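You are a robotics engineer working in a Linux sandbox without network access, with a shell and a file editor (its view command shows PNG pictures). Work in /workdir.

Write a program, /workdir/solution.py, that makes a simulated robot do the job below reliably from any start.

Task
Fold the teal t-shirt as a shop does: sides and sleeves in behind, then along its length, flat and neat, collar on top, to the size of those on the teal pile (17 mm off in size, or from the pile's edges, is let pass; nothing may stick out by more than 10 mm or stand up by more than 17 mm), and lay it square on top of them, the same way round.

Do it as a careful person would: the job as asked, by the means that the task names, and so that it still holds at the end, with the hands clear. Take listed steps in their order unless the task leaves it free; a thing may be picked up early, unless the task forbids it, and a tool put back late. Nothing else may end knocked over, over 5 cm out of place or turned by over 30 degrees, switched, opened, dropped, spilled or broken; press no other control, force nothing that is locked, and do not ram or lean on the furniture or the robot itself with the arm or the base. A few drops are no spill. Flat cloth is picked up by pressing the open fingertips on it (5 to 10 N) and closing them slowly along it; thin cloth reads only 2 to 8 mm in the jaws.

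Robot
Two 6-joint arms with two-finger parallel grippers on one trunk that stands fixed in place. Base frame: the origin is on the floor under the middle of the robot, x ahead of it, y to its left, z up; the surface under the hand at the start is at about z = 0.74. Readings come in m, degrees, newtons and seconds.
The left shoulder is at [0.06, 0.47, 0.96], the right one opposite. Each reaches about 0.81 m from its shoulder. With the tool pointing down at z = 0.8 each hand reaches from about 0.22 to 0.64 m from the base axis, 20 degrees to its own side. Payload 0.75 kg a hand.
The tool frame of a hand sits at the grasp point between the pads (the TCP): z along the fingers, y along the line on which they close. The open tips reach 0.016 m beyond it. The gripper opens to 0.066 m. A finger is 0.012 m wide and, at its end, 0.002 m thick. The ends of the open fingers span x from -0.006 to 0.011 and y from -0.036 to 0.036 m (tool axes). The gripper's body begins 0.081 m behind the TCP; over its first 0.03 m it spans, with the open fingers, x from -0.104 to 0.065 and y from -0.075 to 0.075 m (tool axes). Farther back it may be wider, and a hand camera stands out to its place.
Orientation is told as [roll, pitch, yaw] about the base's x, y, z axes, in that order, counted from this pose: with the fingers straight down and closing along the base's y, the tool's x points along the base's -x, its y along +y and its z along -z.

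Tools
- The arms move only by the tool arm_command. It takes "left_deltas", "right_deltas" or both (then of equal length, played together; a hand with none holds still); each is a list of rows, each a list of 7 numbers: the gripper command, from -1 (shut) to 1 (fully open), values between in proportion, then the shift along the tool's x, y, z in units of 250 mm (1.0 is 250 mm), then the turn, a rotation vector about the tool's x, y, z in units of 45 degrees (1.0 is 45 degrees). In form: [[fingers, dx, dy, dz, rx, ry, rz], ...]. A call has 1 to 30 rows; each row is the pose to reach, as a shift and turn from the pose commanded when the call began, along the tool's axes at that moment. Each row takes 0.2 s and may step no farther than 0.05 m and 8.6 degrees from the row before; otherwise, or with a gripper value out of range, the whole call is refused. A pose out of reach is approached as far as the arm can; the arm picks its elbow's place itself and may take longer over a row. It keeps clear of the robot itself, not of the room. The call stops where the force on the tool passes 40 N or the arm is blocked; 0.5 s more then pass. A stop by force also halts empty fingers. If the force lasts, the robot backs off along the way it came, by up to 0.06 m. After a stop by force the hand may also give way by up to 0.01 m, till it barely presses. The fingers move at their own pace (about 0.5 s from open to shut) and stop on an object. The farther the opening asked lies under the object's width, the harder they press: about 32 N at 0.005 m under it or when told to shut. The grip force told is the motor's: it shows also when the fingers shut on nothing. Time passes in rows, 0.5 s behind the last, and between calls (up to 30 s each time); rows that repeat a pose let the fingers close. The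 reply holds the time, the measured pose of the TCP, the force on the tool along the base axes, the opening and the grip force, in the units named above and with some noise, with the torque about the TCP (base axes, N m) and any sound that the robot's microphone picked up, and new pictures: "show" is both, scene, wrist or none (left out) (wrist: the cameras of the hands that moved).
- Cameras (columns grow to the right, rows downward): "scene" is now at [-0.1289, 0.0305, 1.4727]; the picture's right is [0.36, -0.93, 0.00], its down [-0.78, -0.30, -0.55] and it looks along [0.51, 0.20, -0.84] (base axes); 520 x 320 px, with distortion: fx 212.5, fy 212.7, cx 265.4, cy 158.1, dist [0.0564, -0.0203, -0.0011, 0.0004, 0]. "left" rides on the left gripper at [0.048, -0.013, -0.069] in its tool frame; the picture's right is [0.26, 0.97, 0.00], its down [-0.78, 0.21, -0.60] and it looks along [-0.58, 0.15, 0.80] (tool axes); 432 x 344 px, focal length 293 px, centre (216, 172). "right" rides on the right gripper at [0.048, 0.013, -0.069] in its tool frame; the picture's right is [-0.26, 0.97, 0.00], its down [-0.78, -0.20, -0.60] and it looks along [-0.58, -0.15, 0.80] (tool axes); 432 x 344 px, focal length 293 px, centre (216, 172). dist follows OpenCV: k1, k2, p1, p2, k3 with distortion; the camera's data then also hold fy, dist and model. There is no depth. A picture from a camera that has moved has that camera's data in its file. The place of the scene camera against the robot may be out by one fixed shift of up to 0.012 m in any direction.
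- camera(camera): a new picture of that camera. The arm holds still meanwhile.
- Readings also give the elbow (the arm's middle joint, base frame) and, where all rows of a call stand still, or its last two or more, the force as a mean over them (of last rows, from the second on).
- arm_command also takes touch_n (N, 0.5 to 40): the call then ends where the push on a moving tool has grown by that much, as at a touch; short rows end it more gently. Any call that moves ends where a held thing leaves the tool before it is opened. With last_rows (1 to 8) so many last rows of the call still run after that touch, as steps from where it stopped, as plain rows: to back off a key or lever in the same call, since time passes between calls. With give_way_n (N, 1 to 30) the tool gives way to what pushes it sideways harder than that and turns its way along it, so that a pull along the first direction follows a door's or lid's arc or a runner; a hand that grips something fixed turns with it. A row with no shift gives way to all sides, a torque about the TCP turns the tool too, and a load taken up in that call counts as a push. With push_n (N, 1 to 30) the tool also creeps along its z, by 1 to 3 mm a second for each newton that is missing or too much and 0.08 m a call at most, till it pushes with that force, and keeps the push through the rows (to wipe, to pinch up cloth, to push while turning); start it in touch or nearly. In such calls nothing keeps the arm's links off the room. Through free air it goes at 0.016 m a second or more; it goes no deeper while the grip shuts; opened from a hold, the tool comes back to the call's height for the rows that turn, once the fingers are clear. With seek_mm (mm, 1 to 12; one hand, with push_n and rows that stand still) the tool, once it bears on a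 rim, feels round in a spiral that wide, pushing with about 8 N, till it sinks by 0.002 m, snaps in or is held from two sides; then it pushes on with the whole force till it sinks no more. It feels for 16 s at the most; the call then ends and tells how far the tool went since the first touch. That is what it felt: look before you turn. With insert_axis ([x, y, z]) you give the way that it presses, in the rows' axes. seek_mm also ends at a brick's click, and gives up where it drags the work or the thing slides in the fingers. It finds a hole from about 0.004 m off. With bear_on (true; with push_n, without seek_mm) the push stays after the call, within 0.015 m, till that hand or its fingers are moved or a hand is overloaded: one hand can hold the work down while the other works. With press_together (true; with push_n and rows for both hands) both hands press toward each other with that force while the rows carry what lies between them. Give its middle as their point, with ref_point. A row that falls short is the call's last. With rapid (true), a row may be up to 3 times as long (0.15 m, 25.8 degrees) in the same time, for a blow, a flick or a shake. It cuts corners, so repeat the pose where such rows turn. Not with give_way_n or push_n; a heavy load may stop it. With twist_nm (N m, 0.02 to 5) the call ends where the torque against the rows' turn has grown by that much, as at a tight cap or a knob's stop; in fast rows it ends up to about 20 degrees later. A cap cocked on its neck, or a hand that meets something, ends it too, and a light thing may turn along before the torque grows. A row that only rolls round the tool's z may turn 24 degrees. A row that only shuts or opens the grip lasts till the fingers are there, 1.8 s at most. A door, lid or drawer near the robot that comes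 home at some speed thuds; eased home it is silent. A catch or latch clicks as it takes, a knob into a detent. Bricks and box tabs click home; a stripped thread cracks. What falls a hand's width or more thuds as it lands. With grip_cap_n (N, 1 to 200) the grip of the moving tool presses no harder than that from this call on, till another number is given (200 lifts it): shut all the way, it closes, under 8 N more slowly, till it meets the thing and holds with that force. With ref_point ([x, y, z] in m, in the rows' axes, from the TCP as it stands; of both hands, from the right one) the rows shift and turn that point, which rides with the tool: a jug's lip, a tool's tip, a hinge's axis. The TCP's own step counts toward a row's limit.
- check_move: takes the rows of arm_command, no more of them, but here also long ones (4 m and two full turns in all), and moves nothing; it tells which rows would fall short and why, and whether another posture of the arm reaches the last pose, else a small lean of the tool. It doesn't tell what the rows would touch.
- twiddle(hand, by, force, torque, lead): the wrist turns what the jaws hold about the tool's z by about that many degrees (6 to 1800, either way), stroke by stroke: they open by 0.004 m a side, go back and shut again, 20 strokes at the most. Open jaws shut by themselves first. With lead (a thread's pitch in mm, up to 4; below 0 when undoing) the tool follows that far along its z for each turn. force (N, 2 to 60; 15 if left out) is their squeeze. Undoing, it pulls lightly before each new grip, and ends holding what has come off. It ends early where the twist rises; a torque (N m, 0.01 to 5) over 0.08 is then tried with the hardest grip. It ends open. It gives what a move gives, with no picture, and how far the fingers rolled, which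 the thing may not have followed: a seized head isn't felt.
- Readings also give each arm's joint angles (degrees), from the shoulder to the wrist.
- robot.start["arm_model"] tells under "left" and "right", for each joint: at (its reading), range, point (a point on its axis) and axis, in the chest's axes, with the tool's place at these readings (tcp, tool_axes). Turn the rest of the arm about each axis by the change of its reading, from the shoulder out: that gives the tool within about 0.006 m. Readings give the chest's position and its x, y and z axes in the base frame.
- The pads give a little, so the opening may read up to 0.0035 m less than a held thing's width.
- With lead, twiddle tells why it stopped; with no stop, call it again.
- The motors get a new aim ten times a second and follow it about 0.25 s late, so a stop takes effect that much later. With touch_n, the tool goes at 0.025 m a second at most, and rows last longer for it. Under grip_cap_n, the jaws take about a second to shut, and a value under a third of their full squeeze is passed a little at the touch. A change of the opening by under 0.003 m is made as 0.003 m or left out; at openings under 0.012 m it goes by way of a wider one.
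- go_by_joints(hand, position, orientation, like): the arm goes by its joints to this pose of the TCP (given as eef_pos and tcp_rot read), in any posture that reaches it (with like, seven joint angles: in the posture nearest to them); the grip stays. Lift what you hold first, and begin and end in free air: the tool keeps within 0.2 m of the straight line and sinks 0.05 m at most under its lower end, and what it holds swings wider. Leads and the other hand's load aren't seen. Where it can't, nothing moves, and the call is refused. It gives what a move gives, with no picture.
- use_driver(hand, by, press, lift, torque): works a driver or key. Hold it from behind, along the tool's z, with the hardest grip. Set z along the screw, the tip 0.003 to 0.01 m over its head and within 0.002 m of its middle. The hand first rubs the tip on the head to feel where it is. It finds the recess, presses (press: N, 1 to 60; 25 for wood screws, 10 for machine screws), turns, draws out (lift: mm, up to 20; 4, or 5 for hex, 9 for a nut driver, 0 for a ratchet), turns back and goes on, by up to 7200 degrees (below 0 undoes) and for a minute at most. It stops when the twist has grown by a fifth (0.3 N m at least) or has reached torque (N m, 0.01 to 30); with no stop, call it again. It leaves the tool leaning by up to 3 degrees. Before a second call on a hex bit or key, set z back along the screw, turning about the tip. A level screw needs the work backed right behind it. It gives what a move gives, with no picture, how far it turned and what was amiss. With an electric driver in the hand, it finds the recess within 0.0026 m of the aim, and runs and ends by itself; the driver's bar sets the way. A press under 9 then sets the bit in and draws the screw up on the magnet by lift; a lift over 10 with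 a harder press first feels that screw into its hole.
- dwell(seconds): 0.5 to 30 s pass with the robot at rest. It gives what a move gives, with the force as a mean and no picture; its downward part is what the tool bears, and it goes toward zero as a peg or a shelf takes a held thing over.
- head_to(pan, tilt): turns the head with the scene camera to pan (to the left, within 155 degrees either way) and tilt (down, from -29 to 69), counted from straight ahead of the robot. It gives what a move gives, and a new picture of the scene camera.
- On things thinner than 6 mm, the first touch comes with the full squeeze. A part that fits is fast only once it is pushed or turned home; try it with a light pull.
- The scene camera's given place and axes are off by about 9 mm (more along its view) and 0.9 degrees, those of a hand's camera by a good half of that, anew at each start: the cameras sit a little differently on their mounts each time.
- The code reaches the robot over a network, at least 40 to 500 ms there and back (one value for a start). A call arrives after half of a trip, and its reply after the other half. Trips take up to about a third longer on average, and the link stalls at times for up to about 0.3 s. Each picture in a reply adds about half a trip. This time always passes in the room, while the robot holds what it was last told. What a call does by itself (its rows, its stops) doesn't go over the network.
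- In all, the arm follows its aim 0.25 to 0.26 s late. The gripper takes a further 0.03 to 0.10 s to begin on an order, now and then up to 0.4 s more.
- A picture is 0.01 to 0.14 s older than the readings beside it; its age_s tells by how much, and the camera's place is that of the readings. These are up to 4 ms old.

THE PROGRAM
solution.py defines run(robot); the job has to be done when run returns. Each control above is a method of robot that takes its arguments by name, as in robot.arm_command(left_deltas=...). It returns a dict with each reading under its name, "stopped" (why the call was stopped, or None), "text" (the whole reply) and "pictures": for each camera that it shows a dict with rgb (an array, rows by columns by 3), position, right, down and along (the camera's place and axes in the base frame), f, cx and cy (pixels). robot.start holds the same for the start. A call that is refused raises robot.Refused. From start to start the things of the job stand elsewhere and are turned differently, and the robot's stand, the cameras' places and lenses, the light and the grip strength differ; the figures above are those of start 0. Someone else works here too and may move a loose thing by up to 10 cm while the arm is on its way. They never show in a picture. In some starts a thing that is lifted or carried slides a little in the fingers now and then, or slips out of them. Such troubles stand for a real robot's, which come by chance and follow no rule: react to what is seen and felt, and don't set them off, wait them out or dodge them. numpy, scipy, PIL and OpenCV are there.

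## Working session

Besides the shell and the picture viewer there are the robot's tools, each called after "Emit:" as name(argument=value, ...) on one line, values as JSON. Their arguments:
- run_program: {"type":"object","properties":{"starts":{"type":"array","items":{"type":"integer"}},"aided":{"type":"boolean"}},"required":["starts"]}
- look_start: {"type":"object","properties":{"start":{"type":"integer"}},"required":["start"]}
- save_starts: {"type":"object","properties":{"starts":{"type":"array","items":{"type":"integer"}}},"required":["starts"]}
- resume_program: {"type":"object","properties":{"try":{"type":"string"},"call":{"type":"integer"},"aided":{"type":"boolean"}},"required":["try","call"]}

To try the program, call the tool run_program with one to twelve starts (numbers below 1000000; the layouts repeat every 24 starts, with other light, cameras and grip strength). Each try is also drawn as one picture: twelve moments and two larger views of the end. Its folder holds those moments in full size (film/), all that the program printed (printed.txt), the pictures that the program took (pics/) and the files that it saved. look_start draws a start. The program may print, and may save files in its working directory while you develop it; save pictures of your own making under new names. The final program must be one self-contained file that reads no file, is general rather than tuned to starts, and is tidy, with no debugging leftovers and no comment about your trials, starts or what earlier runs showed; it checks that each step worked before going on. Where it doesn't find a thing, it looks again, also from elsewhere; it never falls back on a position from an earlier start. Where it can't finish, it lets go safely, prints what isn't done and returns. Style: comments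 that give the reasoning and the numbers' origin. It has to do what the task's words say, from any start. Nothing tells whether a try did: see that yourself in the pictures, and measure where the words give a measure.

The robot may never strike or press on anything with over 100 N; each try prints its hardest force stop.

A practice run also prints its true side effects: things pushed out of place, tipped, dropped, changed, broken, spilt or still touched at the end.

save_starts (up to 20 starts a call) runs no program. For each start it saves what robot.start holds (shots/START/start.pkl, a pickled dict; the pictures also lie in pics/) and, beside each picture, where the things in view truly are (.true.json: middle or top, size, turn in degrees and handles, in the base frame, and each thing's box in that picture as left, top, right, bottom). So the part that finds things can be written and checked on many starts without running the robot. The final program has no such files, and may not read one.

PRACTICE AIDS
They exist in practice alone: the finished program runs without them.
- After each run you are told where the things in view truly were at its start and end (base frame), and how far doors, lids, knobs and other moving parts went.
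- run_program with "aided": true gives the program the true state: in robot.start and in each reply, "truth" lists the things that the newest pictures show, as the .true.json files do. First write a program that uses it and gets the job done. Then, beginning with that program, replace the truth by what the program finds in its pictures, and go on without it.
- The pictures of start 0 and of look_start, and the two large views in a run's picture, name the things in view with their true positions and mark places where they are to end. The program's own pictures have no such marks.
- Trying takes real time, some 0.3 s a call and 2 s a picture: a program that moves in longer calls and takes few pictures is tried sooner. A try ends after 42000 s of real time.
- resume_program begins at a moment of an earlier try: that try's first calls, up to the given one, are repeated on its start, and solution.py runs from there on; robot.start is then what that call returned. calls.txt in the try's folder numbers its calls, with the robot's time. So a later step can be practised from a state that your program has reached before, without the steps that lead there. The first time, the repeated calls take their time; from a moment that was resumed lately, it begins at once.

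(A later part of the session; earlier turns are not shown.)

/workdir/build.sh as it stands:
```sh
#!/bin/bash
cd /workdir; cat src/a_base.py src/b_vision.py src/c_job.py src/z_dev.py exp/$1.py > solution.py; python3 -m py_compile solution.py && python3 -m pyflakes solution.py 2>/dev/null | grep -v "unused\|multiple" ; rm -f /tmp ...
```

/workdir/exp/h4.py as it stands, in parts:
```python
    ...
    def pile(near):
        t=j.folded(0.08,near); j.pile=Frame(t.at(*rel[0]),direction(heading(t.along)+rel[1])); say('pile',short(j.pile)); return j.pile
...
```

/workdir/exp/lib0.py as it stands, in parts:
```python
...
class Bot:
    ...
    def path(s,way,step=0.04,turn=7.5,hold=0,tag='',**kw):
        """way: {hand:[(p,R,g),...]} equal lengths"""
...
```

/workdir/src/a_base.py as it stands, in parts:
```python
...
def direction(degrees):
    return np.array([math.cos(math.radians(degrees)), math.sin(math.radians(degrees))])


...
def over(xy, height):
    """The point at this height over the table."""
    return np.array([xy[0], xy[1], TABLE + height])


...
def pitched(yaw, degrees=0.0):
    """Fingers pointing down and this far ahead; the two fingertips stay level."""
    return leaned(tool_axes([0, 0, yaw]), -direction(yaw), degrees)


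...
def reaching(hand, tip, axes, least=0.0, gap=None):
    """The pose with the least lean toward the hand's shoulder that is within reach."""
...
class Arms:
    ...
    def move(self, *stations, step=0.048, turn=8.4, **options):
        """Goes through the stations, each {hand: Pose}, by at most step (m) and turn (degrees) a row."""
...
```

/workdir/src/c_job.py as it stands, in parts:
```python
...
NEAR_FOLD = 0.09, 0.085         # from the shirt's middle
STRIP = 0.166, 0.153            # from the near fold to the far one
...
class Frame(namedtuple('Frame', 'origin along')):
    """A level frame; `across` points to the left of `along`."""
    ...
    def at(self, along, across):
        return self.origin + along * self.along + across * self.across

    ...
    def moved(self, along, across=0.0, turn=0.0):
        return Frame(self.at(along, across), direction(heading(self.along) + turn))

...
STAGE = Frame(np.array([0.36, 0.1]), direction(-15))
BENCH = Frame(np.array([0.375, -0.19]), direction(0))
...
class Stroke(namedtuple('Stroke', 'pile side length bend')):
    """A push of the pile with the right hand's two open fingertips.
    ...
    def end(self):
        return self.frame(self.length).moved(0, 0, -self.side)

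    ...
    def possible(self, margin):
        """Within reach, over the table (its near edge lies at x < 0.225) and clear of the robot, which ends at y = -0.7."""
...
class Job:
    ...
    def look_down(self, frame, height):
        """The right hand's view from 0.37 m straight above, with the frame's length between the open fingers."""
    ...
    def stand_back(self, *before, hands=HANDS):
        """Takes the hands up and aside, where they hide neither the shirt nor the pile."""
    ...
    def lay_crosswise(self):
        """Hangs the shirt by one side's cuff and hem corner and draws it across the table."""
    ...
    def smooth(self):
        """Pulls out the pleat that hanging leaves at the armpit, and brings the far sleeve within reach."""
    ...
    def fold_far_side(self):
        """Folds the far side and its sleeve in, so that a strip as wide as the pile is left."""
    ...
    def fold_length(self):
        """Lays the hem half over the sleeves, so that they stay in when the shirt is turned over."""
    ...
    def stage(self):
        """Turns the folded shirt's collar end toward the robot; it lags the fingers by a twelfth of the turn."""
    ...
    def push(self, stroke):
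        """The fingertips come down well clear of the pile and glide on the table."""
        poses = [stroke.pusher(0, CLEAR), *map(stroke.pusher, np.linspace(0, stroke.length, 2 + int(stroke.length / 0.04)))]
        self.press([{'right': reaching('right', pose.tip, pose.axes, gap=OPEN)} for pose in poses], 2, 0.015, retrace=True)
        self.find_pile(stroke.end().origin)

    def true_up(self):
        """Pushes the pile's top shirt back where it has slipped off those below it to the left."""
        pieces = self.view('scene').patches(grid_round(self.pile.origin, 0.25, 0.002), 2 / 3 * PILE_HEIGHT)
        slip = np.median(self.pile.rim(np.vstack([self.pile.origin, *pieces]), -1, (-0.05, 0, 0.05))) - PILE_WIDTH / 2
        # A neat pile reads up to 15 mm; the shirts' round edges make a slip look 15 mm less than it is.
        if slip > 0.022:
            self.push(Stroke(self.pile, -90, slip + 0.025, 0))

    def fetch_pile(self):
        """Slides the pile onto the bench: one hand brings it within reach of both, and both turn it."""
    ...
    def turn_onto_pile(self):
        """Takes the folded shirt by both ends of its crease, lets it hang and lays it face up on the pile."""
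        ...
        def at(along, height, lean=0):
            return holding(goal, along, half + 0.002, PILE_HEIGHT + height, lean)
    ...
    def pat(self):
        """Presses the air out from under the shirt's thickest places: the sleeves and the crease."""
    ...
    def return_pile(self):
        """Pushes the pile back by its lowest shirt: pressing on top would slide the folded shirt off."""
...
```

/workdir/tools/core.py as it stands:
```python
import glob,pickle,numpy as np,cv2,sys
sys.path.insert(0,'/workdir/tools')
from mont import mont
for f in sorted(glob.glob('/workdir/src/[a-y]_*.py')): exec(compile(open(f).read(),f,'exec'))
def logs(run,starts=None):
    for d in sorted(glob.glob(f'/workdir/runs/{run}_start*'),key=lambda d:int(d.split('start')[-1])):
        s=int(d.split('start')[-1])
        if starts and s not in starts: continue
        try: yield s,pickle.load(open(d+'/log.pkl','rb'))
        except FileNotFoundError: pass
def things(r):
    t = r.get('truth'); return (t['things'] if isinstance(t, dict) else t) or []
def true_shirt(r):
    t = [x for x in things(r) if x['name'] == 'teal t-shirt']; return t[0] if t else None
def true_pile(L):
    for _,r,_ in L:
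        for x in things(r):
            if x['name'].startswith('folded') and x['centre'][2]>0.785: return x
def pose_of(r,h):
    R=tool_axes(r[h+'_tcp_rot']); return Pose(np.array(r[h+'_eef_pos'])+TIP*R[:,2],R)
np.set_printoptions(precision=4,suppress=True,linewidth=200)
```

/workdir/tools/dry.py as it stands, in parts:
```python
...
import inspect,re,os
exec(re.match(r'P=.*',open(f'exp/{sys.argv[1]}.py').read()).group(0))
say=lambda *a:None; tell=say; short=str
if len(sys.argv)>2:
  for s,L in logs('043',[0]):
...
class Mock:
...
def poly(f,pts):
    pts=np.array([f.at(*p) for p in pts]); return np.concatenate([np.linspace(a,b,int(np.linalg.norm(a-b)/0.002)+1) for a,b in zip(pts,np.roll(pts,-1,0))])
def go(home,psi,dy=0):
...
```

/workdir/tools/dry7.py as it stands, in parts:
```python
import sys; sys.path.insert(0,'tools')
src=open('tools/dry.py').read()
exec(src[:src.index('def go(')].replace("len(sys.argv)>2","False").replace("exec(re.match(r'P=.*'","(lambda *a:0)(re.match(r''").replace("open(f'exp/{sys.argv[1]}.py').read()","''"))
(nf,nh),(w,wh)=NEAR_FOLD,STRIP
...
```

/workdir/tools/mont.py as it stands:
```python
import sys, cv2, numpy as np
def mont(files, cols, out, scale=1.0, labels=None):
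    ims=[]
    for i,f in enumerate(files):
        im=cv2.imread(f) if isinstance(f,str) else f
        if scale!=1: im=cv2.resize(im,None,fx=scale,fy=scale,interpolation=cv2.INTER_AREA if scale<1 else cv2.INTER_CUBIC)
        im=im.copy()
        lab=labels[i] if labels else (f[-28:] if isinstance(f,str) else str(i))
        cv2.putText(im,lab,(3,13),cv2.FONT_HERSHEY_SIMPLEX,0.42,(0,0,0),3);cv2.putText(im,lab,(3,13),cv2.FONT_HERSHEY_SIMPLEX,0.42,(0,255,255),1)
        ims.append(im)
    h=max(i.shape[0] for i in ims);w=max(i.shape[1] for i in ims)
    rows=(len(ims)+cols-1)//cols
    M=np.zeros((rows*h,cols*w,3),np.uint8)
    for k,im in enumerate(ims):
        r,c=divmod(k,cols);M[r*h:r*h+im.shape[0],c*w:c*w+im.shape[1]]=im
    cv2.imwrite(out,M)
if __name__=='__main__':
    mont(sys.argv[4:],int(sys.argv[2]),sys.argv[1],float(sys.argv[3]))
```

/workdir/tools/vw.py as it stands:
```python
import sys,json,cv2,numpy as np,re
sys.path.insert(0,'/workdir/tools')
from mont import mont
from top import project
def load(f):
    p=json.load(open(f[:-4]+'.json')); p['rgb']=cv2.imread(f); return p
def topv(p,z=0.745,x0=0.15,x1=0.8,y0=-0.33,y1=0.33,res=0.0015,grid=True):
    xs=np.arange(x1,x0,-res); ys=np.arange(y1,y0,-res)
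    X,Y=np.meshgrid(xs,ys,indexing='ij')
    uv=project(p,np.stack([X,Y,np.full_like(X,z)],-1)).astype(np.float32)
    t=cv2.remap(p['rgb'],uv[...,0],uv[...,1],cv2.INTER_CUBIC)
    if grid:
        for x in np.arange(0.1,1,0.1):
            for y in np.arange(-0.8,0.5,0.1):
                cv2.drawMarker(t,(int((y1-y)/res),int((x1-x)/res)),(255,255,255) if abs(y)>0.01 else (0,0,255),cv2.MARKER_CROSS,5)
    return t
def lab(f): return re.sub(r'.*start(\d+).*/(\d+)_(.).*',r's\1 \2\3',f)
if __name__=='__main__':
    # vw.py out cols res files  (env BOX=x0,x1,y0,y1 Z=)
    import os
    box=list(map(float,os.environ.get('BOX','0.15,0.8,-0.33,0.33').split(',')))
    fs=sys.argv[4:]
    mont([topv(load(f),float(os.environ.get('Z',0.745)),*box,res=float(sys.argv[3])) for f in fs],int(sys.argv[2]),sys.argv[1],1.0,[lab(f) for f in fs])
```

```bash
cd /workdir; cat > tools/dry8.py <<'EOF'
import sys; sys.path.insert(0,'tools')
src=open('tools/dry.py').read()
exec(src[:src.index('def go(')].replace("len(sys.argv)>2","False").replace("exec(re.match(r'P=.*'","(lambda *a:0)(re.match(r''").replace("open(f'exp/{sys.argv[1]}.py').read()","''"))
(nf,nh),(w,wh)=NEAR_FOLD,STRIP
HALF=[(0,0.05),(0.03,0.16),(0.095,0.245),(0.17,0.2),(0.15,0.1625),(0.44,0.1625),(0.44,-nh+0.01),(0.02,-nf+0.01),(0,-0.05)]
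STR=[(0,0.05),(0.02,w/2),(0.22,w/2),(0.43,wh/2),(0.43,-wh/2),(0.22,-w/2),(0.02,-w/2),(0,-0.05)]
PKG=[(0,0.05),(0.02,w/2+0.008),(0.225,w/2+0.008),(0.225,-w/2-0.008),(0.02,-w/2-0.008),(0,-0.05)]
M=Mock(); M.v=True
for home in (Frame(np.array([0.35,-0.5]),direction(20)),Frame(np.array([0.58,-0.6]),direction(-33)),Frame(np.array([0.58,-0.63]),direction(33)),Frame(np.array([0.33,-0.6]),direction(33)),Frame(np.array([0.33,-0.4]),direction(-33)),Frame(np.array([0.475,-0.495]),direction(-30))):
    j=Job(M); j.pile=j.home=home; j.stand_back(); j.corner_close_up=lambda h,c:c.place
    out=[None]; pile=[home]; j.shirt=lambda *a:out[0]; j.folded=lambda *a:pile[0]
    j.arms.move({'left': reaching('left', over((0.31, 0.03), 0.24), pitched(-66), 25,0.003),'right': reaching('right', over((0.56, -0.14), 0.18), pitched(0), 25,0.003)}); j.lay_crosswise(); j.stand_back()
    out[0]=poly(Frame(np.array([0.4,0.17]),direction(-88)),HALF); j.smooth()
    out[0]=poly(Frame(np.array([0.365,0.35]),direction(-90)),HALF); j.fold_far_side()
    out[0]=poly(Frame(np.array([0.365,0.345]),direction(-90)),STR)
    carry=j.carry
    def c2(*a,**k): carry(*a,**k); out[0]=poly(Frame(np.array([0.365,0.1]),direction(-90)),PKG)
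    j.carry=c2; j.fold_length(); j.carry=carry
    def slide(way,h,*a,**k):
        if h<0.05: out[0]=poly(Frame(STAGE.at(-0.112,0),STAGE.along),PKG)
        else: pile[0]=way[-1] if len(a)>1 else BENCH
        return Job.slide(j,way,h,*a,**k)
    def true_up():
        s=Stroke(j.pile,-90,0.06,0); print(np.round(j.pile.origin,2),s.possible(0),end=' '); j.push(s)
    j.true_up=true_up
    j.slide=slide; j.stage(); j.fetch_pile(); print(); j.look_down(BENCH.moved(0,0,-90),0.062); j.stand_back(); j.turn_onto_pile(); j.pat()
    def fp(near):
        fr=inspect.currentframe().f_back; j.pile=fr.f_locals["stroke"].end()
    j.find_pile=fp; j.return_pile()
    M.v=False
for t,w in M.worst.items(): print(f'{t:50s}',{k:round(float(v),3) for k,v in w.items()})
EOF
python3 tools/dry8.py
```

```text
[ 0.36 -0.42] True [ 0.36 -0.34] True [ 0.37 -0.26] True [ 0.38 -0.18] True [ 0.38 -0.19] True 
[ 0.54 -0.53] True [ 0.51 -0.46] True [ 0.47 -0.39] True [ 0.44 -0.31] True [ 0.4  -0.24] True [ 0.37 -0.18] True [ 0.38 -0.19] True 
[ 0.55 -0.56] True [ 0.51 -0.48] True [ 0.48 -0.41] True [ 0.44 -0.34] True [ 0.41 -0.27] True [ 0.38 -0.19] True [ 0.38 -0.19] True 
[ 0.34 -0.52] False [ 0.35 -0.44] False [ 0.36 -0.36] True [ 0.36 -0.28] True [ 0.37 -0.2 ] True [ 0.38 -0.19] True 
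[ 0.35 -0.32] True [ 0.36 -0.24] True [ 0.38 -0.18] True [ 0.38 -0.19] True 
[ 0.45 -0.42] True [ 0.43 -0.34] True [ 0.4  -0.27] True [ 0.38 -0.19] True [ 0.38 -0.19] True 
stand_back                                         {'slack': 0.031, 'j7': 125.287, 'bend': 59.427, 'gap': 0.177, 'near': 0.24, 'low': 0.214}
                                                   {'slack': 0.034, 'j7': 33.425, 'bend': 50.764, 'gap': 0.132, 'near': 0.249, 'low': 0.222}
lay_crosswise.carry                                {'slack': 0.005, 'j7': 116.441, 'bend': 36.728, 'gap': 0.121, 'near': 0.359, 'low': 0.19}
smooth.press                                       {'slack': 0.018, 'j7': 22.723, 'bend': 37.325, 'gap': 0.152, 'near': 0.258, 'low': 0.086}
smooth.press.stand_back                            {'slack': 0.021, 'j7': 23.41, 'bend': 42.325, 'gap': 0.177, 'near': 0.241, 'low': 0.116}
fold_far_side.pinch                                {'slack': 0.002, 'j7': 124.29, 'bend': 62.986, 'gap': 0.197, 'near': 0.26, 'low': 0.081}
fold_far_side.carry                                {'slack': 0.004, 'j7': 161.5, 'bend': 21.823, 'gap': 0.159, 'near': 0.284, 'low': 0.082}
fold_far_side.let_go.stand_back                    {'slack': 0.031, 'j7': 164.246, 'bend': 22.205, 'gap': 0.163, 'near': 0.211, 'low': 0.083}
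fold_length.pinch                                  {'slack': 0.011, 'j7': 56.145, 'bend': 44.577, 'gap': 0.021, 'near': 0.246, 'low': 0.047}
fold_length.c2.carry                               {'slack': 0.005, 'j7': 66.723, 'bend': 22.671, 'gap': 0.012, 'near': 0.463, 'low': 0.068}
fold_length.let_go.stand_back                      {'slack': 0.005, 'j7': 69.246, 'bend': 19.885, 'gap': 0.01, 'near': 0.241, 'low': 0.069}
stage.slide.slide.press                            {'slack': 0.017, 'j7': 111.267, 'bend': 17.318, 'gap': 0.01, 'near': 0.248, 'low': 0.078}
stage.slide.slide.press.stand_back                 {'slack': 0.02, 'j7': 77.749, 'bend': 22.737, 'gap': 0.052, 'near': 0.241, 'low': 0.111}
fetch_pile.slide.slide.press                       {'slack': 0.004, 'j7': 98.757, 'bend': 23.769, 'gap': 0.021, 'near': 0.245, 'low': 0.116}
fetch_pile.slide.slide.press.stand_back            {'slack': 0.004, 'j7': 75.938, 'bend': 30.703, 'gap': 0.044, 'near': 0.241, 'low': 0.16}
fetch_pile.true_up.push.press                      {'slack': 0.004, 'j7': 172.899, 'bend': 26.23, 'gap': 0.319, 'near': 0.213, 'low': 0.054}
fetch_pile.true_up.push.press.stand_back           {'slack': 0.005, 'j7': 172.768, 'bend': 29.914, 'gap': 0.319, 'near': 0.213, 'low': 0.069}
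look_down                                          {'slack': 0.041, 'j7': 132.368, 'bend': 67.392, 'gap': 0.48, 'near': 0.246, 'low': 0.352}
turn_onto_pile.pinch                               {'slack': 0.009, 'j7': 152.121, 'bend': 58.216, 'gap': 0.06, 'near': 0.253, 'low': 0.08}
turn_onto_pile.carry                               {'slack': 0.005, 'j7': 159.577, 'bend': 21.14, 'gap': 0.049, 'near': 0.313, 'low': 0.114}
turn_onto_pile.let_go.stand_back                   {'slack': 0.016, 'j7': 161.922, 'bend': 21.184, 'gap': 0.049, 'near': 0.238, 'low': 0.149}
pat                                                {'slack': 0.034, 'j7': 55.491, 'bend': 43.874, 'gap': 0.471, 'near': 0.257, 'low': 0.142}
pat.stand_back                                     {'slack': 0.04, 'j7': 42.78, 'bend': 58.853, 'gap': 0.575, 'near': 0.241, 'low': 0.235}
return_pile.push.press                             {'slack': 0.004, 'j7': 163.809, 'bend': 1.823, 'gap': 0.331, 'near': 0.237, 'low': 0.054}
return_pile.push.press.stand_back                  {'slack': 0.005, 'j7': 163.584, 'bend': 3.76, 'gap': 0.331, 'near': 0.237, 'low': 0.062}
```

```bash
cd /workdir; python3 - <<'EOF'
p='src/c_job.py'; s=open(p).read()
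def rep(a,b):
    global s
    assert s.count(a)==1,(s.count(a),a); s=s.replace(a,b)
rep('''        if slip > 0.022:
            self.push(Stroke(self.pile, -90, slip + 0.025, 0))
''','''        stroke = Stroke(self.pile, -90, slip + 0.025, 0)
        if slip > 0.022 and stroke.possible(0):
            self.push(stroke)
''')
open(p,'w').write(s)
EOF
./build.sh p6; cp -r src src_old84
```

```text
(no output)
```

Emit:
run_program(starts=[184,185,186,187,192,193,194,195,196,197,198,199], aided=true)

```text
start 184: the program ran to its end; ended at 123 s after 45 calls; force stops 0; side effects: none; picture: runs/084_start184/film.png
truly, at the start (base frame, m): teal t-shirt middle [0.433, -0.032, 0.768], its own corners (two of the hem, then the upper outer ends) [[0.368, -0.02, 0.742], [0.405, -0.104, 0.742], [0.438, -0.128, 0.741], [0.381, 0.046, 0.741]], the middle of its top edge [0.534, -0.042, 0.742], 20% lying open
truly, at the end (base frame, m): teal t-shirt middle [0.453, 0.079, 0.748], its own corners (two of the hem, then the upper outer ends) [[0.623, -0.079, 0.761], [0.537, -0.119, 0.75], [0.443, 0.211, 0.746], [0.364, 0.115, 0.752]], the middle of its top edge [0.359, 0.256, 0.742], 52% lying open; folded teal t-shirt middle [0.461, -0.545, 0.792], turned -122.0 degrees; folded teal t-shirt middle [0.458, -0.549, 0.771], turned -121.0 degrees; folded teal t-shirt middle [0.465, -0.547, 0.75], turned -124.0 degrees
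Stopped, since a corner cannot be reached. Not done: folding the shirt along its length, turning the folded shirt, fetching the pile, laying the shirt square on the pile.

start 185: the program ran to its end; ended at 121 s after 45 calls; force stops 0; side effects: none; picture: runs/084_start185/film.png
truly, at the start (base frame, m): teal t-shirt middle [0.455, -0.091, 0.768], its own corners (two of the hem, then the upper outer ends) [[0.392, -0.074, 0.742], [0.422, -0.161, 0.742], [0.452, -0.188, 0.741], [0.41, -0.009, 0.741]], the middle of its top edge [0.555, -0.11, 0.742], 20% lying open
truly, at the end (base frame, m): teal t-shirt middle [0.446, 0.078, 0.748], its own corners (two of the hem, then the upper outer ends) [[0.637, -0.073, 0.757], [0.541, -0.112, 0.76], [0.433, 0.202, 0.748], [0.358, 0.114, 0.756]], the middle of its top edge [0.355, 0.258, 0.742], 51% lying open; folded teal t-shirt middle [0.503, -0.567, 0.792], turned -84.0 degrees; folded teal t-shirt middle [0.509, -0.569, 0.771], turned -83.0 degrees
Stopped, since a corner cannot be reached. Not done: folding the shirt along its length, turning the folded shirt, fetching the pile, laying the shirt square on the pile.

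start 186: the program ran to its end; ended at 381 s after 128 calls; force stops 0; side effects: none; picture: runs/084_start186/film.png
truly, at the start (base frame, m): teal t-shirt middle [0.395, -0.105, 0.768], its own corners (two of the hem, then the upper outer ends) [[0.33, -0.096, 0.742], [0.37, -0.178, 0.742], [0.404, -0.201, 0.741], [0.34, -0.029, 0.741]], the middle of its top edge [0.496, -0.112, 0.742], 21% lying open; folded teal t-shirt middle [0.42, -0.523, 0.792], turned -90.0 degrees; folded teal t-shirt middle [0.425, -0.529, 0.771], turned -89.0 degrees; folded teal t-shirt middle [0.429, -0.525, 0.75], turned -92.0 degrees
truly, at the end (base frame, m): teal t-shirt middle [0.401, -0.541, 0.813], its own corners (two of the hem, then the upper outer ends) [[0.505, -0.51, 0.806], [0.454, -0.607, 0.805], [0.447, -0.492, 0.817], [0.424, -0.594, 0.82]], the middle of its top edge [0.516, -0.559, 0.804], 28% lying open; folded teal t-shirt middle [0.415, -0.533, 0.792], turned -95.0 degrees; folded teal t-shirt middle [0.419, -0.545, 0.771], turned -93.0 degrees; folded teal t-shirt middle [0.424, -0.542, 0.75], turned -95.0 degrees
Done: the shirt lies folded on the pile.

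start 187: the program ran to its end; ended at 365 s after 125 calls; force stops 0; side effects: none; picture: runs/084_start187/film.png
truly, at the start (base frame, m): teal t-shirt middle [0.407, 0.089, 0.768], its own corners (two of the hem, then the upper outer ends) [[0.342, 0.094, 0.742], [0.388, 0.014, 0.742], [0.423, -0.006, 0.741], [0.348, 0.161, 0.741]], the middle of its top edge [0.509, 0.089, 0.742], 20% lying open
truly, at the end (base frame, m): teal t-shirt middle [0.423, -0.398, 0.811], its own corners (two of the hem, then the upper outer ends) [[0.473, -0.296, 0.758], [0.517, -0.442, 0.811], [0.432, -0.328, 0.813], [0.501, -0.361, 0.807]], the middle of its top edge [0.543, -0.391, 0.804], 31% lying open; folded teal t-shirt middle [0.436, -0.407, 0.792], turned -72.0 degrees; folded teal t-shirt middle [0.443, -0.412, 0.771], turned -71.0 degrees; folded teal t-shirt middle [0.445, -0.402, 0.75], turned -72.0 degrees
Done: the shirt lies folded on the pile.

start 192: the program ran to its end; ended at 348 s after 123 calls; force stops 0; side effects: none; picture: runs/084_start192/film.png
truly, at the start (base frame, m): teal t-shirt middle [0.423, 0.073, 0.768], its own corners (two of the hem, then the upper outer ends) [[0.37, 0.112, 0.742], [0.367, 0.02, 0.742], [0.386, -0.016, 0.741], [0.41, 0.166, 0.741]], the middle of its top edge [0.51, 0.02, 0.742], 21% lying open
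truly, at the end (base frame, m): teal t-shirt middle [0.437, -0.383, 0.814], its own corners (two of the hem, then the upper outer ends) [[0.537, -0.34, 0.806], [0.501, -0.445, 0.812], [0.5, -0.332, 0.824], [0.462, -0.443, 0.817]], the middle of its top edge [0.551, -0.4, 0.804], 28% lying open; folded teal t-shirt middle [0.457, -0.394, 0.792], turned -101.0 degrees; folded teal t-shirt middle [0.46, -0.409, 0.771], turned -100.0 degrees; folded teal t-shirt middle [0.464, -0.407, 0.75], turned -100.0 degrees
Done: the shirt lies folded on the pile.

start 193: the program ran to its end; ended at 421 s after 127 calls; force stops 0; side effects: none; picture: runs/084_start193/film.png
truly, at the start (base frame, m): teal t-shirt middle [0.398, 0.022, 0.768], its own corners (two of the hem, then the upper outer ends) [[0.335, 0.039, 0.742], [0.365, -0.048, 0.742], [0.395, -0.074, 0.741], [0.353, 0.104, 0.741]], the middle of its top edge [0.498, 0.003, 0.742], 21% lying open
truly, at the end (base frame, m): teal t-shirt middle [0.471, -0.489, 0.813], its own corners (two of the hem, then the upper outer ends) [[0.574, -0.415, 0.807], [0.557, -0.567, 0.808], [0.501, -0.44, 0.821], [0.496, -0.545, 0.807]], the middle of its top edge [0.586, -0.467, 0.804], 30% lying open; folded teal t-shirt middle [0.496, -0.493, 0.792], turned -90.0 degrees; folded teal t-shirt middle [0.503, -0.501, 0.771], turned -89.0 degrees; folded teal t-shirt middle [0.506, -0.497, 0.75], turned -91.0 degrees
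Done: the shirt lies folded on the pile.

start 194: the program ran to its end; ended at 391 s after 134 calls; force stops 0; side effects: none; picture: runs/084_start194/film.png
truly, at the start (base frame, m): teal t-shirt middle [0.386, -0.03, 0.768], its own corners (two of the hem, then the upper outer ends) [[0.321, -0.022, 0.742], [0.363, -0.104, 0.742], [0.397, -0.125, 0.741], [0.329, 0.045, 0.741]], the middle of its top edge [0.487, -0.034, 0.742], 20% lying open; folded teal t-shirt middle [0.357, -0.592, 0.792], turned -117.0 degrees; folded teal t-shirt middle [0.356, -0.596, 0.771], turned -116.0 degrees; folded teal t-shirt middle [0.363, -0.593, 0.75], turned -119.0 degrees
truly, at the end (base frame, m): teal t-shirt middle [0.347, -0.571, 0.814], its own corners (two of the hem, then the upper outer ends) [[0.459, -0.579, 0.808], [0.407, -0.649, 0.808], [0.396, -0.527, 0.818], [0.334, -0.627, 0.813]], the middle of its top edge [0.454, -0.607, 0.805], 27% lying open; folded teal t-shirt middle [0.36, -0.588, 0.792], turned -118.0 degrees; folded teal t-shirt middle [0.36, -0.593, 0.771], turned -116.0 degrees; folded teal t-shirt middle [0.368, -0.59, 0.75], turned -118.0 degrees
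Done: the shirt lies folded on the pile.

start 195: the program ran to its end; ended at 152 s after 45 calls; force stops 0; side effects: none; picture: runs/084_start195/film.png
truly, at the start (base frame, m): teal t-shirt middle [0.446, -0.095, 0.768], its own corners (two of the hem, then the upper outer ends) [[0.388, -0.065, 0.742], [0.399, -0.156, 0.742], [0.423, -0.189, 0.741], [0.419, -0.006, 0.741]], the middle of its top edge [0.54, -0.135, 0.742], 21% lying open; folded teal t-shirt middle [0.443, -0.523, 0.792], turned -74.0 degrees; folded teal t-shirt middle [0.45, -0.528, 0.771], turned -73.0 degrees; folded teal t-shirt middle [0.453, -0.518, 0.75], turned -75.0 degrees
truly, at the end (base frame, m): teal t-shirt middle [0.444, 0.085, 0.748], its own corners (two of the hem, then the upper outer ends) [[0.593, -0.087, 0.751], [0.512, -0.118, 0.758], [0.443, 0.195, 0.757], [0.339, 0.155, 0.763]], the middle of its top edge [0.348, 0.261, 0.742], 51% lying open; folded teal t-shirt middle [0.443, -0.523, 0.792], turned -74.0 degrees; folded teal t-shirt middle [0.45, -0.528, 0.771], turned -73.0 degrees; folded teal t-shirt middle [0.453, -0.518, 0.75], turned -75.0 degrees
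Stopped, since a corner cannot be reached. Not done: folding the shirt along its length, turning the folded shirt, fetching the pile, laying the shirt square on the pile.

start 196: the program ran to its end; ended at 438 s after 146 calls; force stops 0; side effects: none; picture: runs/084_start196/film.png
truly, at the start (base frame, m): teal t-shirt middle [0.535, -0.14, 0.768], its own corners (two of the hem, then the upper outer ends) [[0.474, -0.116, 0.742], [0.494, -0.205, 0.742], [0.521, -0.235, 0.741], [0.499, -0.054, 0.741]], the middle of its top edge [0.632, -0.17, 0.742], 20% lying open; folded teal t-shirt middle [0.541, -0.53, 0.792], turned -78.0 degrees
truly, at the end (base frame, m): teal t-shirt middle [0.55, -0.538, 0.811], its own corners (two of the hem, then the upper outer ends) [[0.593, -0.428, 0.791], [0.633, -0.557, 0.81], [0.608, -0.466, 0.812], [0.572, -0.556, 0.81]], the middle of its top edge [0.67, -0.515, 0.804], 32% lying open; folded teal t-shirt middle [0.56, -0.532, 0.792], turned -79.0 degrees
Done: the shirt lies folded on the pile.

start 197: the program ran to its end; ended at 136 s after 43 calls; force stops 0; side effects: none; picture: runs/084_start197/film.png
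truly, at the start (base frame, m): teal t-shirt middle [0.4, -0.067, 0.768], its own corners (two of the hem, then the upper outer ends) [[0.336, -0.052, 0.742], [0.368, -0.138, 0.742], [0.4, -0.164, 0.741], [0.352, 0.013, 0.741]], the middle of its top edge [0.5, -0.083, 0.742], 20% lying open; folded teal t-shirt middle [0.392, -0.641, 0.792], turned -77.0 degrees; folded teal t-shirt middle [0.398, -0.644, 0.771], turned -75.0 degrees; folded teal t-shirt middle [0.402, -0.635, 0.75], turned -78.0 degrees
truly, at the end (base frame, m): teal t-shirt middle [0.443, 0.091, 0.747], its own corners (two of the hem, then the upper outer ends) [[0.616, -0.071, 0.762], [0.539, -0.104, 0.761], [0.439, 0.206, 0.745], [0.345, 0.137, 0.753]], the middle of its top edge [0.34, 0.259, 0.744], 51% lying open; folded teal t-shirt middle [0.392, -0.641, 0.792], turned -77.0 degrees; folded teal t-shirt middle [0.398, -0.644, 0.771], turned -75.0 degrees; folded teal t-shirt middle [0.402, -0.635, 0.75], turned -78.0 degrees
Stopped, since the sides do not lie folded in. Not done: folding the shirt along its length, turning the folded shirt, fetching the pile, laying the shirt square on the pile.

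start 198: the program ran to its end; ended at 131 s after 45 calls; force stops 0; side effects: none; picture: runs/084_start198/film.png
truly, at the start (base frame, m): teal t-shirt middle [0.457, 0.142, 0.768], its own corners (two of the hem, then the upper outer ends) [[0.392, 0.152, 0.742], [0.431, 0.069, 0.742], [0.465, 0.046, 0.741], [0.403, 0.218, 0.741]], the middle of its top edge [0.558, 0.134, 0.742], 21% lying open
truly, at the end (base frame, m): teal t-shirt middle [0.467, 0.055, 0.748], its own corners (two of the hem, then the upper outer ends) [[0.652, -0.09, 0.756], [0.565, -0.135, 0.758], [0.428, 0.162, 0.763], [0.357, 0.1, 0.761]], the middle of its top edge [0.364, 0.228, 0.742], 51% lying open; folded teal t-shirt middle [0.473, -0.405, 0.792], turned -57.0 degrees; folded teal t-shirt middle [0.479, -0.413, 0.771], turned -56.0 degrees; folded teal t-shirt middle [0.48, -0.405, 0.75], turned -59.0 degrees
Stopped, since a corner cannot be reached. Not done: folding the shirt along its length, turning the folded shirt, fetching the pile, laying the shirt square on the pile.

start 199: the program ran to its end; ended at 138 s after 50 calls; force stops 0; side effects: none; picture: runs/084_start199/film.png
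truly, at the start (base frame, m): teal t-shirt middle [0.464, -0.069, 0.768], its own corners (two of the hem, then the upper outer ends) [[0.412, -0.03, 0.742], [0.407, -0.121, 0.742], [0.425, -0.158, 0.741], [0.454, 0.023, 0.741]], the middle of its top edge [0.549, -0.125, 0.742], 20% lying open
truly, at the end (base frame, m): teal t-shirt middle [0.486, 0.055, 0.747], its own corners (two of the hem, then the upper outer ends) [[0.631, -0.091, 0.762], [0.62, -0.107, 0.761], [0.463, 0.174, 0.752], [0.362, 0.094, 0.759]], the middle of its top edge [0.351, 0.198, 0.742], 48% lying open; folded teal t-shirt middle [0.427, -0.647, 0.792], turned -112.0 degrees; folded teal t-shirt middle [0.426, -0.655, 0.771], turned -110.0 degrees
Stopped, since a corner cannot be reached. Not done: folding the shirt along its length, turning the folded shirt, fetching the pile, laying the shirt square on the pile.
```

```bash
cd /workdir; grep -v "^     shirt" runs/084_start184/log.txt | sed -n '/smooth.press both/,$p' | cut -c1-200 | head -70; BOX=0.18,0.72,-0.25,0.45 python3 tools/pics.py /tmp/a.png 6 0.85 084 'top:lay_crosswise:-1,top:fold_near_side.let_go:0,top:smooth.press.stand_back:0,top:fold_far_side.carry:0,top:fold_far_side.carry:-1,top:fold_far_side.let_go:0' 184,185,186,195,197,198,199
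```

```text
[27] fold_first_side.smooth.press both t=74.9 real=1368  
     left tip [0.3669, 0.1828, 0.7518] [-0.2, 0.6, -49.3] err [1, 2, -2] F [0.6, -0.7, 0.7] gap 0.0  
     right tip [0.3512, -0.1112, 0.7531] [-0.2, 0.5, 49.5] err [2, -3, -1] F [-0.5, 0.0, 0.2] gap 0.0  
[28] fold_first_side.smooth.press! both t=79.3 real=1476  
     left tip [0.3795, 0.2967, 0.7428] [-0.2, -0.3, -50.5] err [0, -8, -11] F [-0.3, -4.6, 6.9] gap 0.0  
     right tip [0.3839, -0.0511, 0.7427] [-0.3, 0.5, 50.0] err [4, -6, -11] F [-1.8, -3.3, 6.6] gap 0.0  
[29] fold_first_side.smooth.press.stand_back both t=82.9 real=1508  
     left tip [0.2999, 0.4549, 1.1117] [-0.6, -23.6, -19.5] err [0, 5, -8] F [0.1, -0.3, -1.0] gap 0.0655  
     right tip [0.2951, -0.4514, 1.1071] [0.8, -23.8, 19.3] err [-5, -1, -13] F [-0.7, 0.1, -1.9] gap 0.0661  
  > body_frame -> F(0.344,0.334,-86.2) 0.4396
  > half_folded -> True
  > folded -> F(0.463,-0.548,-32.2)
[30] attempt.fold_far_side.pinch both t=86.7 real=1512  
     left tip [0.5848, 0.2485, 0.7741] [-4.2, 1.4, -65.7] err [-3, 15, -8] F [-3.1, 0.6, 1.0] gap 0.0655  
     right tip [0.5166, -0.0732, 0.7728] [-3.1, 13.2, -87.7] err [-3, -3, -9] F [-2.9, -3.4, -0.4] gap 0.0661  
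  > corner_close_up left [0.5933, 0.236] -> [0.5987 0.225 ]
  > corner_close_up right [0.5276, -0.0836] -> [ 0.5294 -0.0867]
[31] attempt.fold_far_side.pinch both t=87.6 real=1513  
     left tip [0.5953, 0.2263, 0.7639] [-3.7, -4.6, -65.3] err [-1, 16, -7] F [-2.5, 1.3, 0.8] gap 0.0336  
     right tip [0.5209, -0.0684, 0.7679] [-2.3, 15.7, -87.5] err [-4, 4, -4] F [0.7, 0.4, 1.1] gap 0.0399  
[32] attempt.fold_far_side.pinch both t=88.4 real=1522  
     left tip [0.5948, 0.2241, 0.7517] [-3.5, -5.1, -65.2] err [1, 15, -6] F [0.6, 0.5, 1.0] gap 0.0336  
     right tip [0.5201, -0.0748, 0.7491] [-2.9, 14.1, -87.5] err [-5, 4, -6] F [-0.7, -1.0, 0.4] gap 0.0399  
[33] attempt.fold_far_side.pinch! both t=92.3 real=1627  
     left tip [0.5943, 0.2201, 0.7427] [-3.4, -5.5, -65.4] err [1, 10, -15] F [3.4, -0.8, 6.8] gap 0.0024  
     right tip [0.5227, -0.0716, 0.7434] [-2.4, 14.5, -87.4] err [-3, 7, -12] F [-2.6, -1.4, 5.6] gap 0.0028  
[34] attempt.fold_far_side.carry both t=95.1 real=1718  
     left tip [0.3627, 0.2059, 0.8135] [7.0, 1.5, -89.5] err [-2, 5, -6] F [1.7, -1.5, -1.2] gap 0.0024  
     right tip [0.4285, -0.081, 0.7802] [6.7, -1.8, -80.4] err [-2, -5, -18] F [3.2, 2.7, -0.9] gap 0.0024  
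[35] attempt.fold_far_side.carry both t=96.3 real=1761  
     left tip [0.3226, 0.1953, 0.7702] [16.0, 1.7, -90.2] err [2, 2, 2] F [0.3, -0.5, 1.4] gap 0.0024  
     right tip [0.4222, -0.0783, 0.7546] [14.4, -3.5, -77.0] err [0, -7, -16] F [2.0, 2.0, -0.9] gap 0.0024  
[36] attempt.fold_far_side.carry both t=97.3 real=1796  
     left tip [0.3004, 0.1978, 0.7607] [16.0, 2.0, -90.4] err [2, 4, 1] F [0.4, -0.1, -0.6] gap 0.0024  
     right tip [0.4009, -0.077, 0.7538] [14.6, -3.6, -76.8] err [0, -6, -16] F [2.5, 2.8, -0.9] gap 0.0024  
[37] attempt.fold_far_side.let_go.stand_back both t=98.7 real=1840  ["left hand out of reach, approached as far as the arm can: row 3 (row 3: the arm would meet the robot's body; short by 0.006 m and 
     left tip [0.2755, 0.2051, 0.7591] [15.6, 2.7, -90.2] err [-24, -245, -361] F [0.6, -1.9, -1.3] gap 0.0252  
     right tip [0.3805, -0.0792, 0.7579] [14.8, -3.8, -77.0] err [81, 371, -362] F [1.6, 1.9, -1.3] gap 0.0252  
[38] attempt.g.look_down right t=100.8 real=1898  ['right hand out of reach, approached as far as the arm can: row 7 (row 7: joint 2 at its end (1 is at the shoulder); short by 0.038 m and 7.0 degrees
     right tip [0.6573, -0.0935, 0.7515] [14.1, 28.8, -117.6] err [288, -225, -261] F [-5.2, -2.6, 7.2] gap 0.0658 !!slack -0.008 
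[39] attempt.g.look_down right t=103.5 real=1930  
     right tip [0.3758, 0.1254, 0.9972] [13.0, 36.8, -71.5] err [6, -6, -15] F [-3.2, -4.2, -1.7] gap 0.0658  
[40] attempt.g.stand_back both t=106.8 real=1936  
     left tip [0.2746, 0.2054, 0.7595] [15.6, 2.7, -90.3] err [-25, -245, -360] F [0.1, -0.5, -1.5] gap 0.0655  
     right tip [0.2992, -0.4528, 1.1172] [0.3, -24.6, 18.5] err [-1, -3, -3] F [1.4, 0.1, 1.4] gap 0.0658  
  > folded -> F(0.463,-0.547,-32.1)
  > rectangle -> F(0.468,0.067,-59.1) 0.4236 0.179
[41] attempt.fold_length.pinch both t=107.7 real=1938  ["left hand out of reach, approached as far as the arm can: row 1 (row 1: the arm would meet the robot's body; short by 0.044 m and 1.0 degrees)"
     left tip [0.2746, 0.2054, 0.7595] [15.6, 2.7, -90.3] err [-226, 340, -22] F [-0.2, -0.4, -0.9] gap 0.0655 !!slack -0.070 
     right tip [0.3217, -0.4329, 1.0979] [-0.8, -22.1, 22.8] err [-312, -368, 316] F [-0.1, -0.9, -0.4] gap 0.0658 !!slack -0.098 
MISHAP pinch a corner cannot be reached
[42] attempt.put_down.let_go.stand_back both t=111.7 real=1942  
     left tip [0.2953, 0.4519, 1.1142] [-1.2, -25.3, -20.2] err [-5, 2, -6] F [-1.0, -0.9, -1.1] gap 0.0658  
     right tip [0.3032, -0.4499, 1.121] [-0.1, -25.0, 20.2] err [3, 0, 1] F [0.9, 0.5, 0.5] gap 0.0658  
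  > folded -> F(0.463,-0.548,-32.1)
  > rectangle -> F(0.463,0.074,-58.7) 0.4439 0.1791
[43] attempt.fold_length.pinch both t=114.8 real=1945  ['right hand out of reach, approached as far as the arm can: row 11 (row 11: the arm is stretched; short by 0.028 m and 3.0 degrees)']
     left tip [0.4621, 0.0308, 0.9345] [-0.2, -25.7, -6.5] err [-38, 166, 152] F [-1.7, 3.2, -0.2] gap 0.0658 !!slack -0.071 
     right tip [0.5814, -0.2253, 0.9469] [-2.4, -0.4, 56.3] err [-53, -160, 165] F [-1.1, -0.1, -0.6] gap 0.0658 !!slack -0.097 
MISHAP pinch a corner cannot be reached
[44] attempt.put_down.let_go.stand_back both t=118.7 real=1949  
     left tip [0.2984, 0.4474, 1.1195] [-0.4, -25.6, -19.7] err [-2, -3, -1] F [1.2, 0.1, 0.6] gap 0.0658  
     right tip [0.3022, -0.4514, 1.1206] [0.1, -24.8, 20.5] err [2, -1, 1] F [1.5, 0.4, 0.8] gap 0.0661  
[45] give_up.put_down.let_go.stand_back both t=122.4 real=1952  
     left tip [0.2972, 0.448, 1.1205] [-1.0, -25.5, -19.4] err [-3, -2, 0] F [1.2, 0.9, 0.8] gap 0.0658  
     right tip [0.3001, -0.4529, 1.1218] [0.5, -24.7, 20.4] err [0, -3, 2] F [0.7, 0.0, 0.3] gap 0.0661  
  > folded -> F(0.463,-0.547,-32.1)
PLAN F(0.463,-0.547,-32.1) 0.0 []
SLABS home [(0.461, -0.545, -32.0), (0.458, -0.549, -31.0), (0.465, -0.547, -34.0)]
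TELL end [0.461, -0.545, 0.792] -122.0 [[-546, 556, -53], [-186, 343, -49], [-98, 507, -60], [-497, 677, -60]] 0.772
```

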